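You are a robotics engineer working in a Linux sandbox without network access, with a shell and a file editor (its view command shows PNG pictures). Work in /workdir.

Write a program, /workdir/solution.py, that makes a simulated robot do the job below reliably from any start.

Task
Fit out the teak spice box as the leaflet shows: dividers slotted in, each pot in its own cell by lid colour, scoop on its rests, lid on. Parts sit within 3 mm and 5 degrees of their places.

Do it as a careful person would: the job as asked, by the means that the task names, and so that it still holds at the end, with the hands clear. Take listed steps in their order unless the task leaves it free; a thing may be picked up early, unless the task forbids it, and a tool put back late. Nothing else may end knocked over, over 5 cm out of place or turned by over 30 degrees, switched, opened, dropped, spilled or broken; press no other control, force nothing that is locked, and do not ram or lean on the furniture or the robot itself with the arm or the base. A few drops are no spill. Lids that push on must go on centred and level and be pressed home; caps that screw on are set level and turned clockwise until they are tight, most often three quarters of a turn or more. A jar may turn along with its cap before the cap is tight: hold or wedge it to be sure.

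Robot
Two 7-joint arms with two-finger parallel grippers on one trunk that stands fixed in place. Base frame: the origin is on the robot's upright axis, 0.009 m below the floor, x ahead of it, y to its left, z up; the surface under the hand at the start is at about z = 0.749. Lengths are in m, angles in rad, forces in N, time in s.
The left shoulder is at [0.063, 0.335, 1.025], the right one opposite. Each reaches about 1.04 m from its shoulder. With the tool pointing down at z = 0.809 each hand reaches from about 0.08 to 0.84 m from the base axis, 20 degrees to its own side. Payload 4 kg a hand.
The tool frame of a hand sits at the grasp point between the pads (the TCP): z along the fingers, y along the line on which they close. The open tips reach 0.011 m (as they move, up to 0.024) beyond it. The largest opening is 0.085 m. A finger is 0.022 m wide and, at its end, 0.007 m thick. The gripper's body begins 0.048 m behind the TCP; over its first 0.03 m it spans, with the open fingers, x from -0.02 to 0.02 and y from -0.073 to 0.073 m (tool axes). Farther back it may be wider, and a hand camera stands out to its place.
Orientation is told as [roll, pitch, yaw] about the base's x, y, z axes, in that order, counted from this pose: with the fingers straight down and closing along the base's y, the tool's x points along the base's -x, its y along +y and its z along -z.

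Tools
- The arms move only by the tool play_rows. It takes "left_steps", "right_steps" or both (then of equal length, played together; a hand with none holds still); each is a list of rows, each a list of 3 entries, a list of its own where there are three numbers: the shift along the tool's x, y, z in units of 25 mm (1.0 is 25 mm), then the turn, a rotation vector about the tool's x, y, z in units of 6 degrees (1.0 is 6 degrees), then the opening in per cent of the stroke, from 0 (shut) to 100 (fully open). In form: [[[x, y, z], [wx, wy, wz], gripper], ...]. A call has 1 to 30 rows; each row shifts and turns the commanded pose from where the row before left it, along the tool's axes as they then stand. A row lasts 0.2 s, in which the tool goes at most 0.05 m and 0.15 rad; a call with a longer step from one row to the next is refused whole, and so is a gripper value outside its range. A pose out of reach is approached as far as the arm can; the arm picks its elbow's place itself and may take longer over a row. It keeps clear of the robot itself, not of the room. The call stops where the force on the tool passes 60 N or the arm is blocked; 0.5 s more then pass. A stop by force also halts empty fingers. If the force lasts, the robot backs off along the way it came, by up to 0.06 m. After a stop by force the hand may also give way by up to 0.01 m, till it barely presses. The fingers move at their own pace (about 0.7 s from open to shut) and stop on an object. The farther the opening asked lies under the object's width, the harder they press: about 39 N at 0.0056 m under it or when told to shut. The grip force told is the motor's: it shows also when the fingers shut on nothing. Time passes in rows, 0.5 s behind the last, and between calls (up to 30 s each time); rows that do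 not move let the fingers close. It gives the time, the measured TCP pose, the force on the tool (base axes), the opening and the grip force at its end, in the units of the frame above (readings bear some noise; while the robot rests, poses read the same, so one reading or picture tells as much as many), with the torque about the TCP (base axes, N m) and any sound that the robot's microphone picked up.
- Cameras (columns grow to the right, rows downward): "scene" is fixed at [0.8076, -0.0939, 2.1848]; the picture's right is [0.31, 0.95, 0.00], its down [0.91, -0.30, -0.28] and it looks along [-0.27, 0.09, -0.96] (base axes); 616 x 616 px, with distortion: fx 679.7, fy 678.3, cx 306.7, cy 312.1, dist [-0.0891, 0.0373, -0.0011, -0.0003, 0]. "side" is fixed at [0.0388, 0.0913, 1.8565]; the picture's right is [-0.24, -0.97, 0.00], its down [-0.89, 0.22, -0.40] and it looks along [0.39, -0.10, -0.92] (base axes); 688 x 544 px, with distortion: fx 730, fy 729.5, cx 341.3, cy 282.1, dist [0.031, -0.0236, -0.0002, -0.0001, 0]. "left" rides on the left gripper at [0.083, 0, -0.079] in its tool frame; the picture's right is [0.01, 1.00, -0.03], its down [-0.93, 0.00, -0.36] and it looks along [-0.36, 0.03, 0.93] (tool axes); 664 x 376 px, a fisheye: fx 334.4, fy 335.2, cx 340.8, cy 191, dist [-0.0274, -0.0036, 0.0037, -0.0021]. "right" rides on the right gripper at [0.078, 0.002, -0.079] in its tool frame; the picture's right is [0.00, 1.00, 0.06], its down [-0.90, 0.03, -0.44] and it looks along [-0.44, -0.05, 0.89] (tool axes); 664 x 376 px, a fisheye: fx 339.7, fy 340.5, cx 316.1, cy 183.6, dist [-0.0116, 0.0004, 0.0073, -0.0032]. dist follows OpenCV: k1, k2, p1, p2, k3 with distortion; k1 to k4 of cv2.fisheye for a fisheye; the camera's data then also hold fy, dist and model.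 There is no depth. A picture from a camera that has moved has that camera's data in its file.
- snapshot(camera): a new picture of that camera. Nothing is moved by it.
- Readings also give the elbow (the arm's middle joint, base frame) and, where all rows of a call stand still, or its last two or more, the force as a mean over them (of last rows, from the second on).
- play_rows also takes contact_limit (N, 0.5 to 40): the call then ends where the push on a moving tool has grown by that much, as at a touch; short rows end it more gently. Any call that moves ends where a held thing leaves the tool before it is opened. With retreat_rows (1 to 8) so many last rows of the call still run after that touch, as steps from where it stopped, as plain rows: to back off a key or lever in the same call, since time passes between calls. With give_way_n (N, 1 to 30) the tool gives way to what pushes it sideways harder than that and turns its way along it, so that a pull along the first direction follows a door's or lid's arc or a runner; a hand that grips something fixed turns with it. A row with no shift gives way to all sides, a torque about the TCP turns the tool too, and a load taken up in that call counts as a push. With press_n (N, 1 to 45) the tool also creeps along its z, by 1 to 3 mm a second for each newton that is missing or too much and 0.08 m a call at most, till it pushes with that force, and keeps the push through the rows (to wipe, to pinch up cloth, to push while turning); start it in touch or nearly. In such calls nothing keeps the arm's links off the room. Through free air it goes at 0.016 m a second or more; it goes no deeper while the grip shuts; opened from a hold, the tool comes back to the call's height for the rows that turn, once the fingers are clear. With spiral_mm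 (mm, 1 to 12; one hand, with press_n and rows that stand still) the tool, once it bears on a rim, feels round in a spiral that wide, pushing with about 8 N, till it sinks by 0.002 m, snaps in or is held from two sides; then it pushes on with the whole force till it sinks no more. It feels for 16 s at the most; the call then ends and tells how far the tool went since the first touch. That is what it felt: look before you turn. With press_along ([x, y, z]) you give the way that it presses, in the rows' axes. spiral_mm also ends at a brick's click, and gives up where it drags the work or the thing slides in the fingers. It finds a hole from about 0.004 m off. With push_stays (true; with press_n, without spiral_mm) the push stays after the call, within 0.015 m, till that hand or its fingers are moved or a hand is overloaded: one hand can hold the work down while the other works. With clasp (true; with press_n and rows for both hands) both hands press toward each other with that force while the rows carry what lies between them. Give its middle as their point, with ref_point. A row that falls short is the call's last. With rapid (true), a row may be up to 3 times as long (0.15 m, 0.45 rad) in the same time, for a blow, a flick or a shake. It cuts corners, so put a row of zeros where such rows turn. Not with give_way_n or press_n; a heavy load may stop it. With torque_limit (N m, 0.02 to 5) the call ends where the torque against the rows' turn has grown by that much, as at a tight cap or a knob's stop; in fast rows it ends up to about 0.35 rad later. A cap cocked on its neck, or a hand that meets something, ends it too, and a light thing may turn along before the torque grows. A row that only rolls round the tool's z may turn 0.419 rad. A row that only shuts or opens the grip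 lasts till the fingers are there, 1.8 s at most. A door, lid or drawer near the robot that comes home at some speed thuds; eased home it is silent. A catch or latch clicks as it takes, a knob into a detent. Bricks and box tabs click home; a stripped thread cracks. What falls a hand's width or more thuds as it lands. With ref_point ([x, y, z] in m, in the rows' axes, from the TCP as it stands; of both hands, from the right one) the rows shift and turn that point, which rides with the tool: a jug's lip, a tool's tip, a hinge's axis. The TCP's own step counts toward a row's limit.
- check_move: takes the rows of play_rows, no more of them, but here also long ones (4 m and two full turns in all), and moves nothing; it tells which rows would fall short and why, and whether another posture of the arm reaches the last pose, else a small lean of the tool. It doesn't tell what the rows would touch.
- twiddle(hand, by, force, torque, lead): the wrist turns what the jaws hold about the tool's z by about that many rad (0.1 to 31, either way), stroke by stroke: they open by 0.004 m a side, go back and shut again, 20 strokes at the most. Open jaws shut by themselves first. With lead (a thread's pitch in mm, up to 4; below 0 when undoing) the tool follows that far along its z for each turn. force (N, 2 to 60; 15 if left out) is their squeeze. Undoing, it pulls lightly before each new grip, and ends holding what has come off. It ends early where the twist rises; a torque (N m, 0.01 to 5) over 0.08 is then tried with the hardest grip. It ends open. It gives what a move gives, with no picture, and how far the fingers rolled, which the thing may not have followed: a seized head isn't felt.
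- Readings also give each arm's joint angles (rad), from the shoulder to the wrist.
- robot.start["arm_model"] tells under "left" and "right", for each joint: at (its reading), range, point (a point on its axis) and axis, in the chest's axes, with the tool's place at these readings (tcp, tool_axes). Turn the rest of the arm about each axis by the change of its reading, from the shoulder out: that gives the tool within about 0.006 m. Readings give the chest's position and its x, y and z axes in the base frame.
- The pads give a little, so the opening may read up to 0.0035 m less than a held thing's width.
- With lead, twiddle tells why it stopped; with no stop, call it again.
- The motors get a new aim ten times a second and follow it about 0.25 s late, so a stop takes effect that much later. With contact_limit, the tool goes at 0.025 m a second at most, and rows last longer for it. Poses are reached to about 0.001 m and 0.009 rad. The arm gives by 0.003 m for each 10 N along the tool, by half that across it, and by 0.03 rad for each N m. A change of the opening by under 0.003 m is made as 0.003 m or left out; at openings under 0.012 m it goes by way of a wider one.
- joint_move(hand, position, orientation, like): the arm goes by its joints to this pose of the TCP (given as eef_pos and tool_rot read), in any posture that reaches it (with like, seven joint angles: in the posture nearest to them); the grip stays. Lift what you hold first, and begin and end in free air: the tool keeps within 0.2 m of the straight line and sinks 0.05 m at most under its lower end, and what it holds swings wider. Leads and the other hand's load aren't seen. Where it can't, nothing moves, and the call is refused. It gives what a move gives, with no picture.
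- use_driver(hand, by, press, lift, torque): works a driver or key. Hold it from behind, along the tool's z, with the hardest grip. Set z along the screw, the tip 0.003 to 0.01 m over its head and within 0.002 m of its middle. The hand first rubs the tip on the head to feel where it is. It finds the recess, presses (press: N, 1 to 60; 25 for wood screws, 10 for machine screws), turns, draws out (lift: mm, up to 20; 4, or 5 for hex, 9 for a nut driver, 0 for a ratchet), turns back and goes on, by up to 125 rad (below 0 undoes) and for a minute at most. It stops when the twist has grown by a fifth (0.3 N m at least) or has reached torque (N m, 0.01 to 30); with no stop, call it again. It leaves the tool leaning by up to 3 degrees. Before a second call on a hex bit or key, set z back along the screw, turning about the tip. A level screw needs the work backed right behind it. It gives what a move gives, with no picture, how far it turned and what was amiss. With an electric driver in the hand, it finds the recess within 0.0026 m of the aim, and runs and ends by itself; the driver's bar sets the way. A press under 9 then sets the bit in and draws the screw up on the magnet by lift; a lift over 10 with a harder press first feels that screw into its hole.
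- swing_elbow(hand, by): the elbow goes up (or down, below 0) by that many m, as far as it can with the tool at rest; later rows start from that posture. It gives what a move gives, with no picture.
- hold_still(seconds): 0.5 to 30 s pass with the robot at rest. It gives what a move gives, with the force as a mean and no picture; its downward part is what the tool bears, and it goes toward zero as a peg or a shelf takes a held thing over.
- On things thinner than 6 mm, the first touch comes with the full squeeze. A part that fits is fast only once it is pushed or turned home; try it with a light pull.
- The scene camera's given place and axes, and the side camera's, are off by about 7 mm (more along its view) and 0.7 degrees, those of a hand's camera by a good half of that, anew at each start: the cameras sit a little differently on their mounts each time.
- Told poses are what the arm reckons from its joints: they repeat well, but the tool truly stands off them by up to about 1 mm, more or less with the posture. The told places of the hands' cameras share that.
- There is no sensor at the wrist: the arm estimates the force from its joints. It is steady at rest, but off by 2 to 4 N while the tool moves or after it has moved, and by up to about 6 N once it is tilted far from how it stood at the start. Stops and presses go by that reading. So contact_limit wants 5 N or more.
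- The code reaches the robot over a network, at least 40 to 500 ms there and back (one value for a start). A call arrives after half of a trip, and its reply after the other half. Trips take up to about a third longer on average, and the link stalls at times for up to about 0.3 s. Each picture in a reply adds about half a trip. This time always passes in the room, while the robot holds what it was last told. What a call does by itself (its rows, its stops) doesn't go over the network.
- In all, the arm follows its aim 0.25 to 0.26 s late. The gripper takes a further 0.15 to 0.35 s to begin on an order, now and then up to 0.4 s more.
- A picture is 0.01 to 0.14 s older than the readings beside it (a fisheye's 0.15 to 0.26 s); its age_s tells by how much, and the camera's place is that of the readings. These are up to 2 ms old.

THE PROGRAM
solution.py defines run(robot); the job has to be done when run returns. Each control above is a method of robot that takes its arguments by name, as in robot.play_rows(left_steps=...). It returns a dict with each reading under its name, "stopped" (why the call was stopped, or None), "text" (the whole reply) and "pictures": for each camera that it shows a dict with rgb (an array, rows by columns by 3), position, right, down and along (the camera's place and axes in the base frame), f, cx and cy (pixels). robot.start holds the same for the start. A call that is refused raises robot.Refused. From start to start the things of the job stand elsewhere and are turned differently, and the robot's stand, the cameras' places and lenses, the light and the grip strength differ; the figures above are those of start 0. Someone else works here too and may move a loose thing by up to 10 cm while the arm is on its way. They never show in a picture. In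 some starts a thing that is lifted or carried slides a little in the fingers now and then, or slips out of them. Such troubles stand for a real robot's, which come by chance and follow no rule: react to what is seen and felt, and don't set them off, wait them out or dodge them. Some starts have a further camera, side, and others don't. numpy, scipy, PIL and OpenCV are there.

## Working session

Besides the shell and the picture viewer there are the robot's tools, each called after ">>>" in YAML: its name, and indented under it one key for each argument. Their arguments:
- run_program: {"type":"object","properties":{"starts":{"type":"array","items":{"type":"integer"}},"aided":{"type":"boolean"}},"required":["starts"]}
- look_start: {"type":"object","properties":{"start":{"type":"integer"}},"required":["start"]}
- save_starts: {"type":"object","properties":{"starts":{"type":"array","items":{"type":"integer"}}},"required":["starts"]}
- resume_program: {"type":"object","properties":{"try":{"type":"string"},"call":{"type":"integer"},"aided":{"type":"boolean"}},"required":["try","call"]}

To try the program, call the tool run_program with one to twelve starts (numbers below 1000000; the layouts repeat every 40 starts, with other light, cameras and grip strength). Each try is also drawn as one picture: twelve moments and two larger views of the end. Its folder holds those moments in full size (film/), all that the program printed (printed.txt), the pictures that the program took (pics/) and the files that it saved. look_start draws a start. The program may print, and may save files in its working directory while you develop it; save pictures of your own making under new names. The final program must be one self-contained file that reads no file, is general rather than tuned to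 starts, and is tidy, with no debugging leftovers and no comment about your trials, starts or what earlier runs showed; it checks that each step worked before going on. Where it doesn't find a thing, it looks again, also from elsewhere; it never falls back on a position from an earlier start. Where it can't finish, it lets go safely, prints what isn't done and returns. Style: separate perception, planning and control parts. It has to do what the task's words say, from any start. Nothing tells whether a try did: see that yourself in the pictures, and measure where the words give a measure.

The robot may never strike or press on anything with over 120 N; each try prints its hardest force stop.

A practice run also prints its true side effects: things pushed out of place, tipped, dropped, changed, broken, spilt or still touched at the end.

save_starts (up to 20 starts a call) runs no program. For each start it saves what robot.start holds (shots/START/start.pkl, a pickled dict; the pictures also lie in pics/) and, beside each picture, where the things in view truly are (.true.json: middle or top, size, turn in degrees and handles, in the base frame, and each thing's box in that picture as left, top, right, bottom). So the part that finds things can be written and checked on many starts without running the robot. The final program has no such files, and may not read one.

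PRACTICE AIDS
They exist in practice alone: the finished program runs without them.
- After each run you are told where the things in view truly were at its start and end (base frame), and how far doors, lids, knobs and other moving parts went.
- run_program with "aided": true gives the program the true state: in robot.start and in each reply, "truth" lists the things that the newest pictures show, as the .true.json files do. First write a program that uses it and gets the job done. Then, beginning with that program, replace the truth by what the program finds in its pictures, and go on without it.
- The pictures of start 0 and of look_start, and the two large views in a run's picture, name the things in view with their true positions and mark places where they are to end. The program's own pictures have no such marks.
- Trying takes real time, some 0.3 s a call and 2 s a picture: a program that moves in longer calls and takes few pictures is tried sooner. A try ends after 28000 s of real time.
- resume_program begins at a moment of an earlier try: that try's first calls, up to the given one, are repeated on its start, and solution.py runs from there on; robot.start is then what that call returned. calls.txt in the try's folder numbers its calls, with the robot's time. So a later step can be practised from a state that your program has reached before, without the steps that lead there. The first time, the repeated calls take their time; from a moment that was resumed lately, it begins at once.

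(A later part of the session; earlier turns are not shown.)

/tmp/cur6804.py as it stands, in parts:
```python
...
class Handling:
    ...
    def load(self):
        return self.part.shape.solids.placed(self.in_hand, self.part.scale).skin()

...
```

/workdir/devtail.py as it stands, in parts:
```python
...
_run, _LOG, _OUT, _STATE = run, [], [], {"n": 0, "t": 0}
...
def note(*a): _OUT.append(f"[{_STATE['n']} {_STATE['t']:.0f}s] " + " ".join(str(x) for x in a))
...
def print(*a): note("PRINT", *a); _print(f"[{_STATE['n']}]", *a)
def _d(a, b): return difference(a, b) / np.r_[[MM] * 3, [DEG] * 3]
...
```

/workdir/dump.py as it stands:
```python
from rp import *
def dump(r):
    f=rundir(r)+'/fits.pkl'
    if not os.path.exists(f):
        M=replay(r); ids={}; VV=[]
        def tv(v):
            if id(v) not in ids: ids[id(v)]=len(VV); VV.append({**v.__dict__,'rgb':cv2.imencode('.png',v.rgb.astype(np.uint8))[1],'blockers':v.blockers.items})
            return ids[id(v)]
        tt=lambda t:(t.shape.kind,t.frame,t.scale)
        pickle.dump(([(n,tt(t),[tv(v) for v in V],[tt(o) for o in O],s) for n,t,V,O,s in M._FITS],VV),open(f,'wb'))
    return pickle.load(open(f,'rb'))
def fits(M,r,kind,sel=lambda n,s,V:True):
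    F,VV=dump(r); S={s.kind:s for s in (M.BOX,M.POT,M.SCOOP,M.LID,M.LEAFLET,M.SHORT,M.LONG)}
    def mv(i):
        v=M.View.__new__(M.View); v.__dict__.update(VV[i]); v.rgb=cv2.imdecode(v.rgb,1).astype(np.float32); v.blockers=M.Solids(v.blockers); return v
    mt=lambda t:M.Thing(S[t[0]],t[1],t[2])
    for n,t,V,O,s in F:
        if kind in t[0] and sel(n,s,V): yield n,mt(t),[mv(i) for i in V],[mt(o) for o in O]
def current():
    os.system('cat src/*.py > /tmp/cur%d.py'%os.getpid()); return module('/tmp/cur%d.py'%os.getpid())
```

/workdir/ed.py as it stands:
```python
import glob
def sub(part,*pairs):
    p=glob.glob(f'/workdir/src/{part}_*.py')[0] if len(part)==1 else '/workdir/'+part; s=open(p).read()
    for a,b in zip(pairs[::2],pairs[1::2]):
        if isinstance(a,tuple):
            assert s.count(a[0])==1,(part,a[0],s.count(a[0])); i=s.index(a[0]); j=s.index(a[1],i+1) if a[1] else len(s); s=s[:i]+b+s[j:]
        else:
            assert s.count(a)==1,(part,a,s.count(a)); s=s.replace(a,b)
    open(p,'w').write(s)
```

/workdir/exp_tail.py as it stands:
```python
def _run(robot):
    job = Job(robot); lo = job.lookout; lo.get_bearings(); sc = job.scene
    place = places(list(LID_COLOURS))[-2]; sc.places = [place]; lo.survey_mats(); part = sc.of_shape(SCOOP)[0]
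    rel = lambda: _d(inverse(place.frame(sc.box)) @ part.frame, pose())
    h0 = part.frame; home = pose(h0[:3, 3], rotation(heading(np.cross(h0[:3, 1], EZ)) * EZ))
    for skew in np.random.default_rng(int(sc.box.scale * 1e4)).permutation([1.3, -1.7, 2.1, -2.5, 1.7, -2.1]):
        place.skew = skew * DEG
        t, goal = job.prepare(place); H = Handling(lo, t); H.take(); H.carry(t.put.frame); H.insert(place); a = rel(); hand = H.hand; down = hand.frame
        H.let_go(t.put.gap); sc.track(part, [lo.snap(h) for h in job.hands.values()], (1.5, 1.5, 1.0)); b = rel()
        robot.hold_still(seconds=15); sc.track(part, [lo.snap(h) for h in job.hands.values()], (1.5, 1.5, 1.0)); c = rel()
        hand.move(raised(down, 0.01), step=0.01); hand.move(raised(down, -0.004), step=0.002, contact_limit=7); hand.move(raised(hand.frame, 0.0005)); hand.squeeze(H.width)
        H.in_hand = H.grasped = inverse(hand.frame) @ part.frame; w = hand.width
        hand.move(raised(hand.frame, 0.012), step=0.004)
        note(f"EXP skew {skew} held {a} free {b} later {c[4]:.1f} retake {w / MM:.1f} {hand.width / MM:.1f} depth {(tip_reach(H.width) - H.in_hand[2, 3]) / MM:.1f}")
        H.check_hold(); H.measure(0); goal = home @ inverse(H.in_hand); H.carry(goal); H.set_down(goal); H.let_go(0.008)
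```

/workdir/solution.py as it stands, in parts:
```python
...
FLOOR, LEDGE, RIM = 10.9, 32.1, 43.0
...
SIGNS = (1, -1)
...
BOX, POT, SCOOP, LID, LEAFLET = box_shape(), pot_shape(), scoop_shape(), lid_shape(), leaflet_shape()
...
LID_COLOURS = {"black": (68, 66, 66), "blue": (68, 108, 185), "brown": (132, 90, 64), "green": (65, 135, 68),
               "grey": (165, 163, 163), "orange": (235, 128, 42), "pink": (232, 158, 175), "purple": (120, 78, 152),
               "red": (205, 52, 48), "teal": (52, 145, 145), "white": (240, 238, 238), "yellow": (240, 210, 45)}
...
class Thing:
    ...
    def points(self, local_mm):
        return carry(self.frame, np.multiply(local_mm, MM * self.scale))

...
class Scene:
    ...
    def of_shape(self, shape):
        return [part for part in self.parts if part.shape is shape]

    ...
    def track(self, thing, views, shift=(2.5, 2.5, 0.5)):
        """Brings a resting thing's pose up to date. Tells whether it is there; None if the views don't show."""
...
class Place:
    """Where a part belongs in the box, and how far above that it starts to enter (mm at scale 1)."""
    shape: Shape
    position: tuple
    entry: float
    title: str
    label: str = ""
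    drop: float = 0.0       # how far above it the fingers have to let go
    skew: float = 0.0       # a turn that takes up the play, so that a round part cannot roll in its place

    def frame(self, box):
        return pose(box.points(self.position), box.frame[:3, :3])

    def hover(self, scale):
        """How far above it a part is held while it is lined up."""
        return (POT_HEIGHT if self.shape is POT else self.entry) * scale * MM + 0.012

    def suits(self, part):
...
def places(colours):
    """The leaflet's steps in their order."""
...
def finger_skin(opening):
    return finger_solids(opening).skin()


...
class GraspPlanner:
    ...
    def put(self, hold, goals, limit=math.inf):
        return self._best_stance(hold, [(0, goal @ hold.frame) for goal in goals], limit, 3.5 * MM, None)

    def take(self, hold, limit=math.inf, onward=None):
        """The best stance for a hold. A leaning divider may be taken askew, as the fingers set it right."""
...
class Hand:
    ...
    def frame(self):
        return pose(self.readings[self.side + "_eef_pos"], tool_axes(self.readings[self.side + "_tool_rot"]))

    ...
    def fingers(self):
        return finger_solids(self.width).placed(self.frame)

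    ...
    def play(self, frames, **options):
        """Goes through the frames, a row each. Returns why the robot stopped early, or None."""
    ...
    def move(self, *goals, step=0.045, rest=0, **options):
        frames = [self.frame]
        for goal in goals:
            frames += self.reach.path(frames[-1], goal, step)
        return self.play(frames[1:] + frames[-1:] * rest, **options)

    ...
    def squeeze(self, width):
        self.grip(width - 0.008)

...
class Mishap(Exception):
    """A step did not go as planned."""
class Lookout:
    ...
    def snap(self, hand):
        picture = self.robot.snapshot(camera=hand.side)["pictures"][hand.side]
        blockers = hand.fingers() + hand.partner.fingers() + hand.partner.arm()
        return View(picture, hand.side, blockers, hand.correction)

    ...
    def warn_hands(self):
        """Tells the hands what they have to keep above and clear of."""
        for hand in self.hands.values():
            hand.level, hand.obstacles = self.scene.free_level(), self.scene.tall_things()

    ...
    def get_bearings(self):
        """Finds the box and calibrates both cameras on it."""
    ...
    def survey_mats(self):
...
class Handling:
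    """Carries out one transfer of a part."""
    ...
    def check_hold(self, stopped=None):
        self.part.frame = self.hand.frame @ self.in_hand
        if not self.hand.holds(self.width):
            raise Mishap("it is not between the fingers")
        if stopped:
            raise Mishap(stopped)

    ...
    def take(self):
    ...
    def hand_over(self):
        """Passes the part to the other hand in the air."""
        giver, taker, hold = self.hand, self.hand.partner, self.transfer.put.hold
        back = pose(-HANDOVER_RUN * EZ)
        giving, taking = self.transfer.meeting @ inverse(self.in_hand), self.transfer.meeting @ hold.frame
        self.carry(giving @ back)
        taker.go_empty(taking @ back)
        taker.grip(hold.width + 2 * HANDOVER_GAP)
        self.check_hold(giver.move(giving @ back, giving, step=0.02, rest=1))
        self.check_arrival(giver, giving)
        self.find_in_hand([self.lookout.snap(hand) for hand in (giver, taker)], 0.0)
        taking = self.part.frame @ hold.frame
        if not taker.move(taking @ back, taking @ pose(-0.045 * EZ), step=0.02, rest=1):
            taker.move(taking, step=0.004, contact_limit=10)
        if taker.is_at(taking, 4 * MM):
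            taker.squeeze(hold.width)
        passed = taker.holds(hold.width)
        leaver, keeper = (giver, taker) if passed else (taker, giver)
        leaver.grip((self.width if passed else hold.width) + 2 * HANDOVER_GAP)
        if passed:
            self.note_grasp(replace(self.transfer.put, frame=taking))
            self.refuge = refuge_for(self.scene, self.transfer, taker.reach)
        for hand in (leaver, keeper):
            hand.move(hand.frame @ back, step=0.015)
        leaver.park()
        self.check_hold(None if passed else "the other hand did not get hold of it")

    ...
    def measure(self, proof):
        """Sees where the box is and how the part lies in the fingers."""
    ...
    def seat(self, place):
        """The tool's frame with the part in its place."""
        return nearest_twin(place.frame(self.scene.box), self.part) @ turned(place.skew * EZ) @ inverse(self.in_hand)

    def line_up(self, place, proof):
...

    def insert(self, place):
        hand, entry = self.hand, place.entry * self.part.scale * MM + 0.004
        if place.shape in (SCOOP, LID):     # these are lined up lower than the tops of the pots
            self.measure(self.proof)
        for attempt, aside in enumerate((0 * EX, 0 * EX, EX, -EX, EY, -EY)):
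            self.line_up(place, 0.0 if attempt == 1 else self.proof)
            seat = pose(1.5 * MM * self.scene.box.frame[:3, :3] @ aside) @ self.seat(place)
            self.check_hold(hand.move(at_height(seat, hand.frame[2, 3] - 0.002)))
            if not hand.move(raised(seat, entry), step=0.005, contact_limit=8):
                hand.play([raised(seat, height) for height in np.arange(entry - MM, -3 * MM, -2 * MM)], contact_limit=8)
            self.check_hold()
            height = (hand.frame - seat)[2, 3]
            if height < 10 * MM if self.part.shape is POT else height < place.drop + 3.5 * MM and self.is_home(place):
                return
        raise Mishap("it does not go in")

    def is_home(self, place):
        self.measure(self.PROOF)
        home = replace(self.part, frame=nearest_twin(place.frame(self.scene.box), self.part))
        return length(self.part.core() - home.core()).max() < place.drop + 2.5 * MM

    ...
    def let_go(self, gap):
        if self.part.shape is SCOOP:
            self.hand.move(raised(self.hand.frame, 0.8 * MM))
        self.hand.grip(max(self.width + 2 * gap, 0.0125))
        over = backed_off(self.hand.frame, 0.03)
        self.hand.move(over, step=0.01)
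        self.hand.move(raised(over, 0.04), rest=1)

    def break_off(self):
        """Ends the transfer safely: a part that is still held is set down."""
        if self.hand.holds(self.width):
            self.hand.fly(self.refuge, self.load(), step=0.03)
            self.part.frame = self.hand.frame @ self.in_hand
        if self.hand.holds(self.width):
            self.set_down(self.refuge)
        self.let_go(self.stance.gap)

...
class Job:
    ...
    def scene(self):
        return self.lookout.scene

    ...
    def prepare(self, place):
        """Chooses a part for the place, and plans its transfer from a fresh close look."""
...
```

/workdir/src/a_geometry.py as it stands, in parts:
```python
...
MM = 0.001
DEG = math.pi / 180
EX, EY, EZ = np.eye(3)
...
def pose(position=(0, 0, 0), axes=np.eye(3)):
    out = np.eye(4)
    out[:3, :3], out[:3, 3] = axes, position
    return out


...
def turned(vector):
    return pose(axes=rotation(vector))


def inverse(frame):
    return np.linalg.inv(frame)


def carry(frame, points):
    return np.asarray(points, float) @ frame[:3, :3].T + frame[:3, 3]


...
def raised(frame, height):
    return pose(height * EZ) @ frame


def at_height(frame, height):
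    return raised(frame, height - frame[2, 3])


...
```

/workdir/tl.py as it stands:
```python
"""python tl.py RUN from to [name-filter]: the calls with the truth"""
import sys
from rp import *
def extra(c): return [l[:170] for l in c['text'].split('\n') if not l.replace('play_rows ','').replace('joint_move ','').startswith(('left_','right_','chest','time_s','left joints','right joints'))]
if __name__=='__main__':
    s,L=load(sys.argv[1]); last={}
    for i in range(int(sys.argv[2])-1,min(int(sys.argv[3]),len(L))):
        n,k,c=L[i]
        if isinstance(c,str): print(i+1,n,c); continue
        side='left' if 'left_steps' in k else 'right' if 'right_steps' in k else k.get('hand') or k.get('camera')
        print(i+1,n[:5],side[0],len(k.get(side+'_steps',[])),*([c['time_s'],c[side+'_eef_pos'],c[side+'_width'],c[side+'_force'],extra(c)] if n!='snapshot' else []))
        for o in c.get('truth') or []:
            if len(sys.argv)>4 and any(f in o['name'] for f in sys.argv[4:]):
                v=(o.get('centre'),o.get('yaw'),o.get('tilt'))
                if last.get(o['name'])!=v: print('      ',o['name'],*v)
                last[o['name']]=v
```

```bash
cd /workdir && grep EXP runs/018_start14/notes.txt | cut -c1-220; cat sr.py; cat sv.py; python - <<'E'
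import json,glob
d=json.load(open(glob.glob('/workdir/shots/3/pics/*scene*.true.json')[0]))
print(json.dumps(d)[:1500])
E
```

```text
"""scoop roll in hand and after release"""
from sv import *
np.set_printoptions(precision=1,suppress=True)
ims=[]
for r in sys.argv[1:]:
    s,L=load(r); cor,scale=corrections(r); N=open(rundir(r)+'/notes.txt').read()
    m=re.findall(r'\[(\d+) \S+\s+RESULT scoop \[',N)
    if not m: continue
    ns=[i for i in range(int(m[-1]),0,-1) if L[i-1][0]=='snapshot'][:6][::-1]; out=[]
    for k in (0,2,4):
        V=[true_view(L,n,cor) for n in ns[k:k+2]]; R_=L[ns[k]-2][2]
        if k<4:
            side=min(('left','right'),key=lambda s:R_[s+'_width']); f=M.pose(R_[side+'_eef_pos'],M.tool_axes(R_[side+'_tool_rot']))
            x=M.unit(np.cross(f[:3,1],M.EZ)); x*=np.sign(x[1]); t=M.Thing(M.SCOOP,M.pose(M.carry(f,.021*M.EZ),np.c_[np.cross(x,M.EZ),x,M.EZ]),scale)
        else: t.frame=M.raised(t.frame,-.003)
        for _ in range(2): mt=M.fit([t],V,[M.resting_play(t,(1.5,5,1.5),1,(2,6)),M.Play([V[0]],.7,.1)],reach=16)
        out.append(f'{roll_of(t):5.1f} ({mt.support(t):.2f}) {t.middle*1e3} p{np.degrees(t.frame[2,1]):.1f}')
    v=min(V,key=lambda v:M.length(v.eye-t.middle)); ims.append(crop(v,t.points((0,-35,0)),4,(400,300)))
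    print(r,*out,sep=' | ')
mont(ims,4,'v/a.png')
"""python sv.py RUN:call:x,y,z ... crops round a 3D point"""
from dump import *
M=current()
def view_at(L,n):
    c=L[n-1][2]; (cam,p),=c['pictures'].items(); return M.View({**p,'rgb':cv2.imdecode(p['rgb'],1)},cam,M.Solids(),np.eye(4))
def crop(v,P,z=6,size=(400,330)):
    c=v.pixels(np.array(P)); im=cv2.getRectSubPix(v.rgb[...,::-1].astype(np.uint8),(size[0]//z,size[1]//z),tuple(map(float,c))); return cv2.resize(im,size,interpolation=cv2.INTER_CUBIC)
import re
def corrections(r):
    l=[l for l in open(rundir(r)+'/notes.txt') if '] calibrate' in l][-1]
    out={k:M.nudged(np.eye(4),np.array(v.split(','),float)*np.r_[[1e-3]*3,[M.DEG]*3]) for k,v in re.findall(r"'(\w+)': array\(\[([^\]]*)\]",l)}
    return out,float(re.search(r'\] \S+ (\S+) box',l).group(1))
def true_view(L,n,cor):
    c=L[n-1][2]; (cam,p),=c['pictures'].items(); R=next(L[i][2] for i in range(n-1,0,-1) if isinstance(L[i][2],dict) and 'left_eef_pos' in L[i][2]); B=M.Solids()
    for s in('left','right'):
        f=M.pose(R[s+'_eef_pos'],M.tool_axes(R[s+'_tool_rot'])); B+=M.finger_solids(R[s+'_width']).placed(f)
        if s!=cam: B+=M.WRIST_SOLIDS.placed(f)
    v=M.View({**p,'rgb':cv2.imdecode(p['rgb'],1)},cam,B,cor[cam]); v.n=n; return v
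def scoop_sets(r):
    """(scoop, views) at each time a scoop was added"""
    s,L=load(r); cor,scale=corrections(r)
    for l in open(rundir(r)+'/notes.txt'):
        if 'add scoop' in l:
            n=int(l[1:l.index(' ')]); mid,x,z=[np.array(a.split(),float) for a in re.findall(r'\[([-\d. ]+)\]',l)[:3]]; z=M.unit(z); y=M.unit(np.cross(z,x))
            ns=[i for i in range(n,0,-1) if L[i-1][0]=='snapshot'][:4 if n<80 else 3]
            yield M.Thing(M.SCOOP,M.pose(mid/1e3,np.c_[np.cross(y,z),y,z]),scale),[true_view(L,i,cor) for i in ns[::-1]]
def roll_of(t): return np.degrees(np.arctan2(-t.frame[2,0],t.frame[2,2]))
from dataclasses import replace
def scoops(f='/tmp/scoops.pkl'):
    out=[]
    for r,fr,s,VV in pickle.load(open(f,'rb')):
        V=[]
        for d in VV:
            v=M.View.__new__(M.View); v.__dict__.update(d); v.rgb=v.rgb.astype(np.float32); v.blockers=M.Solids(v.blockers); V.append(v)
        out.append((r,M.Thing(M.SCOOP,fr,s),V))
    return out
{"time_s": 0.0, "things": [{"name": "teak spice box", "centre": [0.469, -0.025, 0.761], "size": [0.253, 0.226, 0.04], "yaw": -94.0, "tilt": 0, "foot_top_z": [0.741, 0.781], "box": [215, 189, 405, 366]}, {"name": "short divider", "centre": [0.29, -0.314, 0.762], "size": [0.168, 0.005, 0.027], "yaw": 87.0, "tilt": 0, "foot_top_z": [0.748, 0.775], "box": [460, 249, 545, 299]}, {"name": "short divider", "centre": [0.323, -0.315, 0.762], "size": [0.168, 0.005, 0.027], "yaw": 87.0, "tilt": 0, "foot_top_z": [0.748, 0.775], "box": [450, 233, 534, 283]}, {"name": "short divider", "centre": [0.354, -0.304, 0.762], "size": [0.168, 0.005, 0.027], "yaw": 82.0, "tilt": 0, "foot_top_z": [0.748, 0.775], "box": [432, 229, 519, 269]}, {"name": "long divider", "centre": [0.301, 0.284, 0.762], "size": [0.224, 0.005, 0.027],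 "yaw": 88.0, "tilt": 0, "foot_top_z": [0.748, 0.775], "box": [138, 418, 263, 492]}, {"name": "long divider", "centre": [0.348, 0.281, 0.762], "size": [0.224, 0.005, 0.027], "yaw": 85.0, "tilt": 0, "foot_top_z": [0.748, 0.775], "box": [124, 395, 252, 462]}, {"name": "turmeric pot", "centre": [0.449, 0.307, 0.777], "size": [0.047, 0.047, 0.057], "yaw": -94.0, "tilt": 0, "foot_top_z": [0.748, 0.805], "box": [129, 369, 161, 399]}, {"name": "pepper pot", "centre": [0.515, 0.179, 0.777], "size": [0.047, 0.047, 0.057], "yaw": 160.0, "tilt": 0, "foot_top_z": [0.748, 0.805], "box": [177, 295, 208, 327]}, {"name": "chilli pot", "centre": [0.512, 0.24, 0.777], "size": [0.047, 0.047, 0.0
```

View /workdir/start0/pics/000_scene.png

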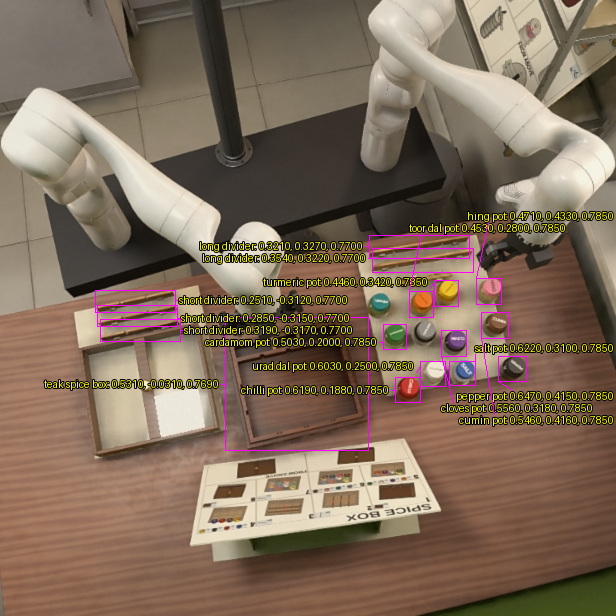

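```bash
cd /workdir && python - <<'E'
from ed import sub
sub('g','''    skew: float = 0.0       # a turn that takes up the play, so that a round part cannot roll in its place
''','')
sub('j',' @ turned(place.skew * EZ) @ inverse(self.in_hand)',' @ inverse(self.in_hand)',
('    def insert(self, place):','    def is_home'),'''    def sinking(self, frame, gap=0.0):
        """How far the finger tips would have to rise from the tool's frame to be clear of the box's rim."""
        tips = carry(frame, finger_skin(self.width + 2 * gap))[:, 2].min()
        return self.scene.box.points(RIM * EZ)[2] + 0.5 * MM - tips

    def insert(self, place):
        hand, entry = self.hand, place.entry * self.part.scale * MM + 0.004
        if place.shape in (SCOOP, LID):     # these are lined up lower than the tops of the pots
            self.measure(self.proof)
        for attempt, aside in enumerate((0 * EX, 0 * EX, EX, -EX, EY, -EY)):
            self.line_up(place, 0.0 if attempt == 1 else self.proof)
            seat = pose(1.5 * MM * self.scene.box.frame[:3, :3] @ aside) @ self.seat(place)
            heights = np.arange(self.sinking(seat) if place.drop else -2 * MM, entry, 2 * MM)[::-1]
            self.check_hold(hand.move(at_height(seat, hand.frame[2, 3] - 0.002)))
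            if not hand.move(raised(seat, entry), step=0.005, contact_limit=8):
                hand.play([raised(seat, height) for height in heights], contact_limit=8)
            self.check_hold()
            height = (hand.frame - seat)[2, 3]
            if height < 10 * MM if self.part.shape is POT else height < place.drop + 3.5 * MM and self.is_home(place):
                return
        raise Mishap("it does not go in")

''',
'''        if self.part.shape is SCOOP:
            self.hand.move(raised(self.hand.frame, 0.8 * MM))
''','',
'''    def break_off(self):''','''    def look_back(self):
        """Sees how the part lies now that it is free."""
        views = [self.lookout.snap(hand) for hand in (self.hand.partner, self.hand)]
        if not all(self.scene.track(self.part, views, (1.5, 1.5, 1.0)) for _ in range(2)):
            raise Mishap("it is not seen in its place")

    def roll_back(self, roll):
        """Turns the scoop back on its rests by that angle, with the very tips of the fingers."""
        hand, gap = self.hand, 2.5 * MM
        axis = pose(self.part.frame[:3, 3], self.scene.box.frame[:3, :3])
        turns = [axis @ turned(sign * np.clip(roll / 2, -7 * DEG, 7 * DEG) * EY) for sign in SIGNS]
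        rise = max(self.sinking(turn @ inverse(self.in_hand), gap) for turn in turns)
        first, last = (turn @ pose(rise * EZ) @ inverse(self.in_hand) for turn in turns)
        hand.opening = self.width + 2 * gap
        hand.move(raised(first, 0.012), step=0.02, rest=1)
        if not hand.move(first, step=0.003, rest=2, contact_limit=7):
            hand.squeeze(self.width)
            hand.move(last, rest=2, contact_limit=12)
        self.let_go(gap)

    def break_off(self):''')
open('exp_tail.py','w').write('''def _run(robot):
    job = Job(robot); lo = job.lookout; lo.get_bearings(); sc = job.scene
    place = places(list(LID_COLOURS))[-2]; sc.places = [place]; lo.survey_mats(); part = sc.of_shape(SCOOP)[0]; lo.warn_hands()
    rel = lambda: _d(inverse(place.frame(sc.box)) @ part.frame, pose())
    t, goal = job.prepare(place); H = Handling(lo, t); H.take(); H.carry(t.put.frame); H.insert(place); a = rel(); hand = H.hand
    H.let_go(t.put.gap); part.frame = place.frame(sc.box); H.look_back(); b = rel()
    note(f"EXP held {a} free {b}")
    for k in range(12):
        aim = 0 if abs(b[4]) > 3 else (8 if k % 4 < 2 else -8)
        n = len(_LOG); H.roll_back((b[4] - aim) * DEG); H.look_back(); c = rel()
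        ws = [round(l[2][hand.side + "_width"] / MM, 1) for l in _LOG[n:n + 5]]; fs = [np.round(l[2][hand.side + "_force"]) for l in _LOG[n + 1:n + 5]]
        note(f"EXP roll {b[4]:.1f} aim {aim} got {c[4]:.1f}  {c} {ws}", *fs); b = c
''')
E
cat src/*.py devtail.py exp_tail.py > solution.py; python -m py_compile solution.py; cat src/a_geometry.py | sed -n 1,148p
```

```text
import collections
import functools
import itertools
import math
from dataclasses import dataclass, field, replace

import cv2
import numpy as np
from scipy.ndimage import gaussian_filter1d
from scipy.optimize import linear_sum_assignment
from scipy.spatial.transform import Rotation

MM = 0.001
DEG = math.pi / 180
EX, EY, EZ = np.eye(3)


# ======================================================================================
# Geometry: poses are 4 x 4 matrices
# ======================================================================================

def pose(position=(0, 0, 0), axes=np.eye(3)):
    out = np.eye(4)
    out[:3, :3], out[:3, 3] = axes, position
    return out


def rotation(vector):
    return cv2.Rodrigues(np.array(vector, float))[0]


def rotation_vector(matrix):
    return Rotation.from_matrix(matrix[:3, :3]).as_rotvec()


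def turned(vector):
    return pose(axes=rotation(vector))


def inverse(frame):
    return np.linalg.inv(frame)


def carry(frame, points):
    return np.asarray(points, float) @ frame[:3, :3].T + frame[:3, 3]


def nudged(frame, change):
    """The frame shifted by change[:3] and turned about its origin by change[3:6], in outer axes."""
    return pose(frame[:3, 3] + change[:3], rotation(change[3:6]) @ frame[:3, :3])


def difference(frame, origin):
    """The change that nudges origin to frame."""
    return np.r_[frame[:3, 3] - origin[:3, 3], rotation_vector(frame[:3, :3] @ origin[:3, :3].T)]


def separation(first, second):
    change = difference(first, second)
    return length(change[:3]), length(change[3:])


def raised(frame, height):
    return pose(height * EZ) @ frame


def at_height(frame, height):
    return raised(frame, height - frame[2, 3])


def length(vectors):
    return np.linalg.norm(vectors, axis=-1)


def unit(vectors):
    return vectors / (length(vectors)[..., None] + 1e-12)


def heading(vector):
    return math.atan2(vector[1], vector[0])


def lean(frame):
    return math.acos(np.clip(frame[2, 2], -1, 1))


def swing(source, target):
    """The shortest turn from one direction to another, as a rotation vector."""
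    axis = np.cross(source, target)
    return unit(axis) * math.atan2(length(axis), np.dot(source, target))


class Solids:
    """Boxes and cylinders (round about their own z), each given as (pose, half sizes, round)."""

    def __init__(self, items=()):
        self.items = list(items)
        self.frames = np.array([item[0] for item in self.items]).reshape(-1, 4, 4)
        self.half = np.array([item[1] for item in self.items]).reshape(-1, 1, 3)
        self.round = np.array([item[2] for item in self.items], bool).reshape(-1, 1)

    def __add__(self, other):
        return Solids(self.items + other.items)

    def placed(self, frame, scale=1.0):
        return Solids((frame @ pose(own[:3, 3] * scale, own[:3, :3]), half * scale, is_round)
                      for own, half, is_round in self.items)

    def near(self, point, radius):
        gaps = length(self.frames[:, :3, 3] - point) - length(self.half[:, 0])
        return Solids(itertools.compress(self.items, gaps < radius))

    def skin(self):
        """Points on the solids' surfaces."""
        found = []
        for frame, half, is_round in self.items:
            counts = np.clip(np.ceil(half / (2.5 * MM)), 2, 7).astype(int)
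            grid = np.stack(np.meshgrid(*[np.linspace(-1, 1, count) for count in counts]), -1).reshape(-1, 3)
            grid = grid[np.abs(grid).max(1) == 1]
            if is_round:
                grid[:, :2] = unit(grid[:, :2]) * np.abs(grid[:, :2]).max(1, keepdims=True)
            found.append(carry(frame, grid * half))
        return np.vstack(found)

    def _local(self, points):
        return (np.reshape(points, (1, -1, 3)) - self.frames[:, None, :3, 3]) @ self.frames[:, :3, :3]

    def distance(self, points):
        """From each point to the nearest solid; below zero inside one."""
        local = self._local(points)
        excess = np.abs(local) - self.half
        excess[..., 0] = np.where(self.round, length(local[..., :2]) - self.half[..., 0], excess[..., 0])
        excess[..., 1] = np.where(self.round, -1.0, excess[..., 1])
        return (length(np.maximum(excess, 0)) + np.minimum(excess.max(-1), 0)).min(0, initial=1.0)

    def hide(self, eye, points, margin):
        """Which points the solids, grown by the margin, hide from the eye."""
        start, half = self._local(eye), self.half + margin
        way = self._local(points) - start + 1e-12
        enter = (-np.sign(way) * half - start) / way
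        leave = (np.sign(way) * half - start) / way
        square = (way[..., :2] ** 2).sum(-1)
        middle = -(way * start)[..., :2].sum(-1) / square
        spread = middle ** 2 - ((start[..., :2] ** 2).sum(-1) - half[..., 0] ** 2) / square
        spread = np.where(self.round, np.sqrt(np.maximum(spread, 0)), np.inf)
        enter = np.maximum(np.maximum(enter.max(-1), middle - spread), 0)
        leave = np.minimum(np.minimum(leave.min(-1), middle + spread), 1)
        return (enter < leave).any(0)
```

>>> run_program:
  starts: [5,9,12]
  aided: true

```text
start 5: the program ran to its end; ended at 343 s after 183 calls; force stops 0; side effects: none; picture: runs/020_start5/film.png
truly, at the start (base frame, m): teak spice box middle [0.648, 0.016, 0.771], turned -84.0 degrees; short divider middle [0.516, -0.322, 0.772], turned 100.0 degrees; short divider middle [0.552, -0.316, 0.772], turned 100.0 degrees; short divider middle [0.588, -0.31, 0.772], turned 100.0 degrees; long divider middle [0.436, 0.314, 0.772], turned 94.0 degrees; long divider middle [0.472, 0.316, 0.772], turned 94.0 degrees; turmeric pot middle [0.734, 0.279, 0.788], turned 152.0 degrees; pepper pot middle [0.649, 0.352, 0.788], turned 91.0 degrees; chilli pot middle [0.719, 0.46, 0.788], turned -57.0 degrees; salt pot middle [0.712, 0.376, 0.788], turned -110.0 degrees; cardamom pot middle [0.655, 0.429, 0.788], turned -44.0 degrees; urad dal pot middle [0.573, 0.297, 0.788], turned -20.0 degrees; cloves pot middle [0.667, 0.29, 0.788], turned -96.0 degrees; toor dal pot middle [0.655, 0.217, 0.788], turned 153.0 degrees; cumin pot middle [0.757, 0.21, 0.788], turned -164.0 degrees; hing pot middle [0.588, 0.461, 0.788], turned -1.0 degrees
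truly, at the end (base frame, m): teak spice box middle [0.648, 0.016, 0.771], turned -84.0 degrees; short divider middle [0.516, -0.322, 0.772], turned 100.0 degrees; short divider middle [0.552, -0.316, 0.772], turned 100.0 degrees; short divider middle [0.588, -0.31, 0.772], turned 100.0 degrees; long divider middle [0.436, 0.314, 0.772], turned 94.0 degrees; long divider middle [0.472, 0.316, 0.772], turned 94.0 degrees; turmeric pot middle [0.734, 0.279, 0.788], turned 152.0 degrees; pepper pot middle [0.649, 0.352, 0.788], turned 91.0 degrees; chilli pot middle [0.719, 0.46, 0.788], turned -57.0 degrees; salt pot middle [0.712, 0.376, 0.788], turned -110.0 degrees; cardamom pot middle [0.654, 0.429, 0.788], turned -44.0 degrees; urad dal pot middle [0.572, 0.297, 0.788], turned -20.0 degrees; cloves pot middle [0.667, 0.29, 0.788], turned -96.0 degrees; toor dal pot middle [0.655, 0.217, 0.788], turned 153.0 degrees; cumin pot middle [0.756, 0.21, 0.788], turned -164.0 degrees; hing pot middle [0.588, 0.461, 0.788], turned -1.0 degrees
[183] real 347 cpu 40 elbow (0.3821, 50)

start 9: the program ran to its end; ended at 162 s after 59 calls; force stops 0; side effects: none; picture: runs/020_start9/film.png
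truly, at the start (base frame, m): teak spice box middle [0.602, -0.039, 0.765], turned -81.0 degrees; short divider middle [0.4, -0.356, 0.766], turned 83.0 degrees; short divider middle [0.429, -0.359, 0.766], turned 88.0 degrees; short divider middle [0.464, -0.352, 0.766], turned 88.0 degrees; long divider middle [0.406, 0.272, 0.766], turned -92.0 degrees; long divider middle [0.44, 0.271, 0.766], turned 88.0 degrees; turmeric pot middle [0.622, 0.383, 0.781], turned -45.0 degrees; pepper pot middle [0.617, 0.316, 0.781], turned 126.0 degrees; chilli pot middle [0.702, 0.239, 0.781], turned 28.0 degrees; salt pot middle [0.687, 0.171, 0.781], turned -34.0 degrees; cardamom pot middle [0.684, 0.296, 0.781], turned 91.0 degrees; urad dal pot middle [0.545, 0.381, 0.781], turned -47.0 degrees; cloves pot middle [0.696, 0.354, 0.781], turned 63.0 degrees; toor dal pot middle [0.619, 0.148, 0.781], turned -49.0 degrees; cumin pot middle [0.554, 0.239, 0.781], turned 65.0 degrees; hing pot middle [0.545, 0.314, 0.781], turned -61.0 degrees
truly, at the end (base frame, m): teak spice box middle [0.602, -0.039, 0.765], turned -81.0 degrees; short divider middle [0.4, -0.356, 0.766], turned 83.0 degrees; short divider middle [0.429, -0.359, 0.766], turned 88.0 degrees; short divider middle [0.464, -0.352, 0.766], turned 88.0 degrees; long divider middle [0.406, 0.272, 0.766], turned -92.0 degrees; long divider middle [0.44, 0.27, 0.766], turned 88.0 degrees; turmeric pot middle [0.622, 0.383, 0.781], turned -45.0 degrees; pepper pot middle [0.617, 0.316, 0.781], turned 126.0 degrees; chilli pot middle [0.702, 0.239, 0.781], turned 28.0 degrees; salt pot middle [0.687, 0.171, 0.781], turned -34.0 degrees; cardamom pot middle [0.684, 0.296, 0.781], turned 91.0 degrees; urad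 dal pot middle [0.545, 0.381, 0.781], turned -47.0 degrees; cloves pot middle [0.696, 0.354, 0.781], turned 63.0 degrees; toor dal pot middle [0.619, 0.148, 0.781], turned -49.0 degrees; cumin pot middle [0.554, 0.239, 0.781], turned 65.0 degrees; hing pot middle [0.545, 0.314, 0.781], turned -61.0 degrees
[57] Traceback (most recent call last):
  File "solution.py", line 2302, in run
    try: _run(_Rec(robot))
         ~~~~^^^^^^^^^^^^^
  File "solution.py", line 2314, in _run
    t, goal = job.prepare(place); H = Handling(lo, t); H.take(); H.carry(t.put.frame); H.insert(place); a = rel(); hand = H.hand
                                                                 ~~~~~~~^^^^^^^^^^^^^
  File "solution.py", line 1900, in carry
    self.check_hold(self.hand.fly(goal, self.load(), step=0.03))
    ~~~~~~~~~~~~~~~^^^^^^^^^^^^^^^^^^^^^^^^^^^^^^^^^^^^^^^^^^^^^
  File "solution.py", line 1865, in check_hold
    raise Mishap("it is not between the fingers")
<run_path>.Mishap: it is not between the fingers

[59] real 142 cpu 25 elbow (0.346, 50)

start 12: the program ran to its end; ended at 375 s after 186 calls; force stops 1, the hardest at 60 N; side effects: none; picture: runs/020_start12/film.png
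truly, at the start (base frame, m): teak spice box middle [0.588, -0.096, 0.752], turned -105.0 degrees; short divider middle [0.34, -0.413, 0.753], turned 89.0 degrees; short divider middle [0.375, -0.414, 0.753], turned 89.0 degrees; short divider middle [0.409, -0.414, 0.753], turned 89.0 degrees; long divider middle [0.422, 0.274, 0.753], turned 75.0 degrees; long divider middle [0.463, 0.246, 0.753], turned 73.0 degrees; turmeric pot middle [0.736, 0.305, 0.768], turned -173.0 degrees; pepper pot middle [0.552, 0.281, 0.768], turned -78.0 degrees; chilli pot middle [0.725, 0.234, 0.768], turned -95.0 degrees; salt pot middle [0.654, 0.321, 0.768], turned 163.0 degrees; cardamom pot middle [0.544, 0.138, 0.768], turned -103.0 degrees; urad dal pot middle [0.654, 0.257, 0.768], turned 97.0 degrees; cloves pot middle [0.667, 0.101, 0.768], turned -56.0 degrees; toor dal pot middle [0.566, 0.204, 0.768], turned 95.0 degrees; cumin pot middle [0.633, 0.163, 0.768], turned 3.0 degrees; hing pot middle [0.696, 0.161, 0.768], turned 163.0 degrees
truly, at the end (base frame, m): teak spice box middle [0.589, -0.097, 0.752], turned -105.0 degrees; short divider middle [0.34, -0.413, 0.753], turned 89.0 degrees; short divider middle [0.375, -0.414, 0.753], turned 89.0 degrees; short divider middle [0.409, -0.414, 0.753], turned 89.0 degrees; long divider middle [0.422, 0.274, 0.753], turned 75.0 degrees; long divider middle [0.463, 0.246, 0.753], turned 73.0 degrees; turmeric pot middle [0.736, 0.305, 0.768], turned -173.0 degrees; pepper pot middle [0.552, 0.281, 0.768], turned -78.0 degrees; chilli pot middle [0.725, 0.234, 0.768], turned -95.0 degrees; salt pot middle [0.654, 0.321, 0.768], turned 163.0 degrees; cardamom pot middle [0.544, 0.138, 0.768], turned -103.0 degrees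; urad dal pot middle [0.654, 0.257, 0.768], turned 97.0 degrees; cloves pot middle [0.667, 0.101, 0.768], turned -56.0 degrees; toor dal pot middle [0.566, 0.204, 0.768], turned 95.0 degrees; cumin pot middle [0.633, 0.163, 0.768], turned 3.0 degrees; hing pot middle [0.696, 0.161, 0.768], turned 163.0 degrees
[186] real 348 cpu 27 elbow (0.3199, 38)
```

```bash
cd /workdir && for s in 5 12; do echo $s; grep -E "EXP|STOP|take cost|inserted" runs/020_start$s/notes.txt | cut -c1-220; done; tail -22 runs/020_start9/notes.txt | head -8 | cut -c1-250; python tl.py 020/9 48 57
```

```text
5
[49 144s] take cost 5.97: left cost 3.41 gap 2.5 yaw -266 tilt 10 hold [ 0.    6.11 21.65] -> left cost 0.58 gap 6.0 yaw -263 tilt 10 hold [ 0.    6.11 21.65] 
[68 182s]   inserted [-0.27  0.29  1.61 -0.23 -0.44  0.09] force [-0.1, -4.3, -2.3] width 12.5
[73 187s] EXP held [-0.07  0.21  1.64 -0.28 -0.41  0.09] free [-0.31 -0.1   0.16 -0.41 -1.15  0.19]
[82 200s] EXP roll -1.2 aim 8 got 5.0  [-0.51  1.22 -0.03  0.23  5.03  0.08] [18.1, 18.1, 11.6, 11.6, 17.2] [ 0. -2. -0.] [ 1. -1.  1.] [-0. -1.  1.] [ 0. -1. -1.]
[91 213s] EXP roll 5.0 aim 0 got -2.8  [-0.14  0.85 -0.31 -0.39 -2.76  0.16] [17.2, 17.2, 11.6, 11.6, 17.6] [-0. -1. -3.] [-1. -1. -3.] [1. 0. 1.] [ 1. -1. -0.]
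[100 226s] EXP roll -2.8 aim -8 got -5.4  [-0.3   0.63 -0.16 -0.35 -5.43  0.16] [17.6, 17.6, 11.6, 11.6, 17.2] [ 0. -2.  0.] [-1. -0.  2.] [-1. -2.  4.] [ 2. -3. -1.]
[109 239s] EXP roll -5.4 aim 0 got 3.0  [-0.52  1.44  0.2  -0.32  3.05  0.02] [17.2, 17.2, 12.0, 11.6, 17.6] [ 1. -1. -1.] [ 0. -1. -1.] [-1. -3.  1.] [-1. -1. -1.]
[118 251s] EXP roll 3.0 aim 0 got -2.0  [-0.37  0.68  0.22 -0.29 -2.03  0.04] [17.6, 17.6, 11.6, 11.6, 17.6] [-2. -2. -2.] [-2. -1. -2.] [ 0. -1.  1.] [-0. -3. -1.]
[127 264s] EXP roll -2.0 aim 8 got 5.6  [-0.48  1.79  0.16  0.02  5.65 -0.01] [17.6, 17.6, 11.6, 11.6, 17.2] [ 0. -2. -3.] [ 1. -3. -3.] [-1. -1.  2.] [-1. -1.  0.]
[136 277s] EXP roll 5.6 aim 0 got -2.4  [-0.14  1.75 -0.36 -0.33 -2.38  0.18] [17.2, 17.2, 11.6, 11.6, 17.6] [ 0. -1. -2.] [ 1. -1. -2.] [-0. -1.  3.] [-2. -1. -1.]
[145 291s] EXP roll -2.4 aim -8 got -3.0  [-0.18  1.66 -0.15 -0.24 -3.02  0.02] [17.6, 17.6, 11.6, 11.6, 17.6] [-1. -2. -1.] [-1. -2.  3.] [ 1. -2.  3.] [ 2. -1. -2.]
[154 304s] EXP roll -3.0 aim 0 got -0.6  [-0.06  1.29 -0.25 -0.38 -0.63  0.15] [17.6, 17.6, 12.0, 12.0, 17.6] [-0. -2. -0.] [-0. -1.  1.] [-0. -2.  2.] [-0. -2. -1.]
[163 317s] EXP roll -0.6 aim 8 got 4.7  [-0.47  1.13  0.16 -0.01  4.74  0.11] [17.6, 17.6, 11.6, 11.6, 17.6] [-0. -2. -1.] [ 0. -1.  0.] [ 0. -1.  2.] [ 2. -3. -1.]
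[172 330s] EXP roll 4.7 aim 0 got -2.7  [-0.19  1.8   0.15 -0.12 -2.74  0.07] [17.6, 17.6, 12.0, 12.0, 17.6] [-1. -0. -1.] [ 0. -0.  1.] [-0.  0.  2.] [-2. -2. -1.]
[181 343s] EXP roll -2.7 aim -8 got -4.5  [-0.25  1.97 -0.07  0.18 -4.51  0.07] [17.6, 17.6, 11.6, 11.6, 17.6] [-1. -1.  1.] [-2. -1.  2.] [ 2. -4.  2.] [-1. -2. -2.]
12
[52 157s] take cost 2.01: left cost 0.36 gap 6.0 yaw -285 tilt 4 hold [ 0.   -4.63 20.79] -> left cost 0.16 gap 6.0 yaw -285 tilt 0 hold [ 0.   -4.63 20.79] 
[71 188s]   inserted [ 0.75 -0.41  3.22  0.8   0.96  0.02] force [-0.3, -0.5, -0.3] width 11.6
[76 193s] EXP held [ 0.42 -0.01  3.28  0.51  1.14  0.01] free [ 0.19  0.11 -0.68 -0.22 -9.8   0.02]
[79 201s] STOP stopped in row 2 (left hand): the held thing left the tool; the commanded pose is now the measured one [('left', [-1.7, 0.4, 0.7])]
[85 209s] EXP roll -9.8 aim 0 got -11.0  [ -0.13  -0.47  -1.44  -0.77 -10.97   0.17] [17.6, 17.6, 4.0, 2.4, 16.8] [-2.  1.  0.] [-2.  0.  1.] [-2.  0.  9.] [-0. -1.  1.]
[89 218s] STOP stopped in row 3 (left hand): the force on the tool passed its limit at 60 N (the readings are from after the stop); the commanded pose is now the mea [('left', [-1.8, -0.4, 4.5])]
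[94 223s] EXP roll -11.0 aim 0 got -12.5  [  0.5   -0.8   -1.2   -0.67 -12.47   0.16] [16.8, 16.8, 10.8, 2.0, 16.8] [ 0.  0. -0.] [ 0.  0. -0.] [-2. -0.  4.] [-1.  1.  0.]
[98 233s] STOP stopped in row 6 (left hand): the held thing left the tool; the commanded pose is now the measured one [('left', [-0.7, -0.7, 1.5])]
[103 238s] EXP roll -12.5 aim 0 got -11.5  [  0.19  -0.95  -1.42  -1.45 -11.54   0.3 ] [16.8, 16.8, 0.0, 4.0, 16.8] [-1.  0. -1.] [-5. -0.  6.] [-1. -1.  2.] [-1. -1.  1.]
[112 253s] EXP roll -11.5 aim 0 got -13.1  [  0.55  -1.12  -1.37  -1.   -13.1    0.3 ] [16.8, 16.8, 0.0, 0.0, 16.8] [-2.  1.  0.] [-2.  1.  6.] [-2.  0. 13.] [-0. -1.  0.]
[115 260s] STOP stopped in row 2 (left hand): the held thing left the tool; the commanded pose is now the measured one [('left', [-1.9, 1.1, 2.9])]
[121 268s] EXP roll -13.1 aim 0 got -31.6  [  0.6   -1.4   -1.4   -1.37 -31.63   0.61] [16.8, 16.8, 0.0, 0.0, 16.8] [-2.  1.  1.] [-2.  1.  3.] [-2. -0.  9.] [ 0. -1.  1.]
[125 277s] STOP stopped in row 6 (left hand): the held thing left the tool; the commanded pose is now the measured one [('left', [1.4, -1.1, 0.5])]
[130 282s] EXP roll -31.6 aim 0 got -33.5  [  0.51  -1.24  -1.63  -1.28 -33.55   0.54] [16.8, 16.8, 0.0, 4.0, 17.2] [-1.  1.  0.] [-4.  2.  7.] [ 1. -1.  0.] [ 1. -1. -0.]
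[139 298s] EXP roll -33.5 aim 0 got -34.6  [  0.6   -1.71  -1.53  -1.58 -34.63   0.82] [17.2, 17.2, 0.0, 0.0, 16.8] [-1.  0.  0.] [-2.  0.  7.] [-5. -0. 13.] [-0. -0. -1.]
[143 308s] STOP stopped in row 6 (left hand): the force on the tool changed by as much as was asked; the commanded pose now lies on the row's line, as far along as th [('left', [-0.8, -0.2, 0.8])]
[148 313s] EXP roll -34.6 aim 0 got -34.4  [  0.63  -1.53  -1.67  -1.2  -34.42   0.61] [16.8, 16.8, 4.0, 4.0, 16.8] [-1.  1. -1.] [-2.  1.  4.] [-1. -0.  1.] [-1. -0.  1.]
[152 322s] STOP stopped in row 6 (left hand): the held thing left the tool; the commanded pose is now the measured one [('left', [0.2, -1.2, -0.5])]
[157 327s] EXP roll -34.4 aim 0 got -34.7  [  0.53  -1.5   -1.63  -1.56 -34.69   0.79] [16.8, 16.8, 0.0, 4.0, 16.8] [-1. -0.  0.] [-5.  0.  7.] [ 0. -1. -0.] [-0. -1. -0.]
[160 335s] STOP stopped in row 2 (left hand): the held thing left the tool; the commanded pose is now the measured one [('left', [-2.0, 1.0, 0.5])]
[166 342s] EXP roll -34.7 aim 0 got -34.4  [  0.62  -1.92  -1.63  -1.65 -34.41   0.82] [16.8, 16.8, 3.2, 3.2, 17.2] [-2.  0.  0.] [-2.  1.  0.] [-1. -1.  5.] [-0. -1. -0.]
[169 351s] STOP stopped in row 2 (left hand): the held thing left the tool; the commanded pose is now the measured one [('left', [-2.9, 2.0, 2.4])]
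[175 359s] EXP roll -34.4 aim 0 got -34.7  [  0.81  -1.97  -1.51  -1.69 -34.74   0.78] [17.2, 17.2, 1.6, 0.0, 16.8] [-1. -0. -2.] [-3.  2.  2.] [-0. -0.  7.] [ 1. -1. -0.]
[184 374s] EXP roll -34.7 aim 0 got -34.1  [  0.88  -2.25  -1.31  -1.71 -34.12   0.8 ] [16.8, 16.8, 0.0, 0.0, 16.8] [-1. -0.  0.] [-2. -0.  5.] [-4. -1. 14.] [ 0. -1.  0.]
[45 118s] add long divider 0.84 (np.float64(0.82), 308, 0.0) [440.8 271.3 765.7] lean 0.2 x [ 1.   -0.03 -0.  ] z [ 0. -0.  1.]  None
[45 118s] add long divider 0.82 (np.float64(0.82), 313, 0.1) [406.9 272.4 765.9] lean 0.4 x [ 1.   -0.03 -0.01] z [0.01 0.   1.  ]  None
[45 118s] add scoop 0.81 (np.float64(0.79), 242, 0.0) [484.6 269.8 766.1] lean 5.3 x [ 1.   -0.03 -0.09] z [ 0.09 -0.01  1.  ]  None
[49 141s] track  True scoop sup 0.79 0.79/57 moved [-0.23 -0.6  -0.84  0.2  -0.97 -0.01]
[49 141s] take cost 1.82: left cost 0.24 gap 6.0 yaw -272 tilt 4 hold [ 0.   -4.54 20.87] -> left cost 0.08 gap 6.0 yaw -260 tilt 0 hold [ 0.   -4.54 20.87] 
[55 158s]   width 11.6 of 11.8 err [-0.12 -0.64  1.29  0.01  0.11 -0.04] force [-0.5, -0.5, 0.0]
[57 161s] STOP stopped in row 4 (left hand): the held thing left the tool; the commanded pose is now the measured one [('left', [-1.6, -0.7, -1.9])]
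[57 161s] PRINT Traceback (most recent call last):
48 play_ l 17 141.4 [0.4834, 0.2733, 0.8783] 0.0853 [-0.5, -1.0, 0.1] []
49 snaps l 0
50 play_ l 12 145.3 [0.4867, 0.2676, 0.8655] 0.0239 [-1.2, -1.6, 0.7] []
51 joint l 0 148.4 [0.4863, 0.2676, 0.8643] 0.0239 [-0.1, -0.9, -1.2] []
52 play_ l 11 151.2 [0.4887, 0.2645, 0.8557] 0.0239 [-0.9, -1.2, 0.2] []
53 play_ l 5 153.0 [0.4882, 0.2646, 0.8205] 0.0239 [-0.9, -0.9, 0.0] []
54 play_ l 13 156.2 [0.4857, 0.2634, 0.7873] 0.0239 [-0.1, -0.5, 0.7] []
55 play_ l 2 157.6 [0.4857, 0.2637, 0.7873] 0.0116 [-0.5, -0.5, 0.0] []
56 play_ l 8 159.9 [0.4854, 0.2637, 0.7991] 0.0116 [-0.9, -0.5, -2.7] []
57 play_ l 4 161.3 [0.4849, 0.2637, 0.858] 0.0032 [-1.6, -0.7, -1.9] ['stopped in row 4 (left hand): the held thing left the tool; the commanded pose is now the measured one']
```

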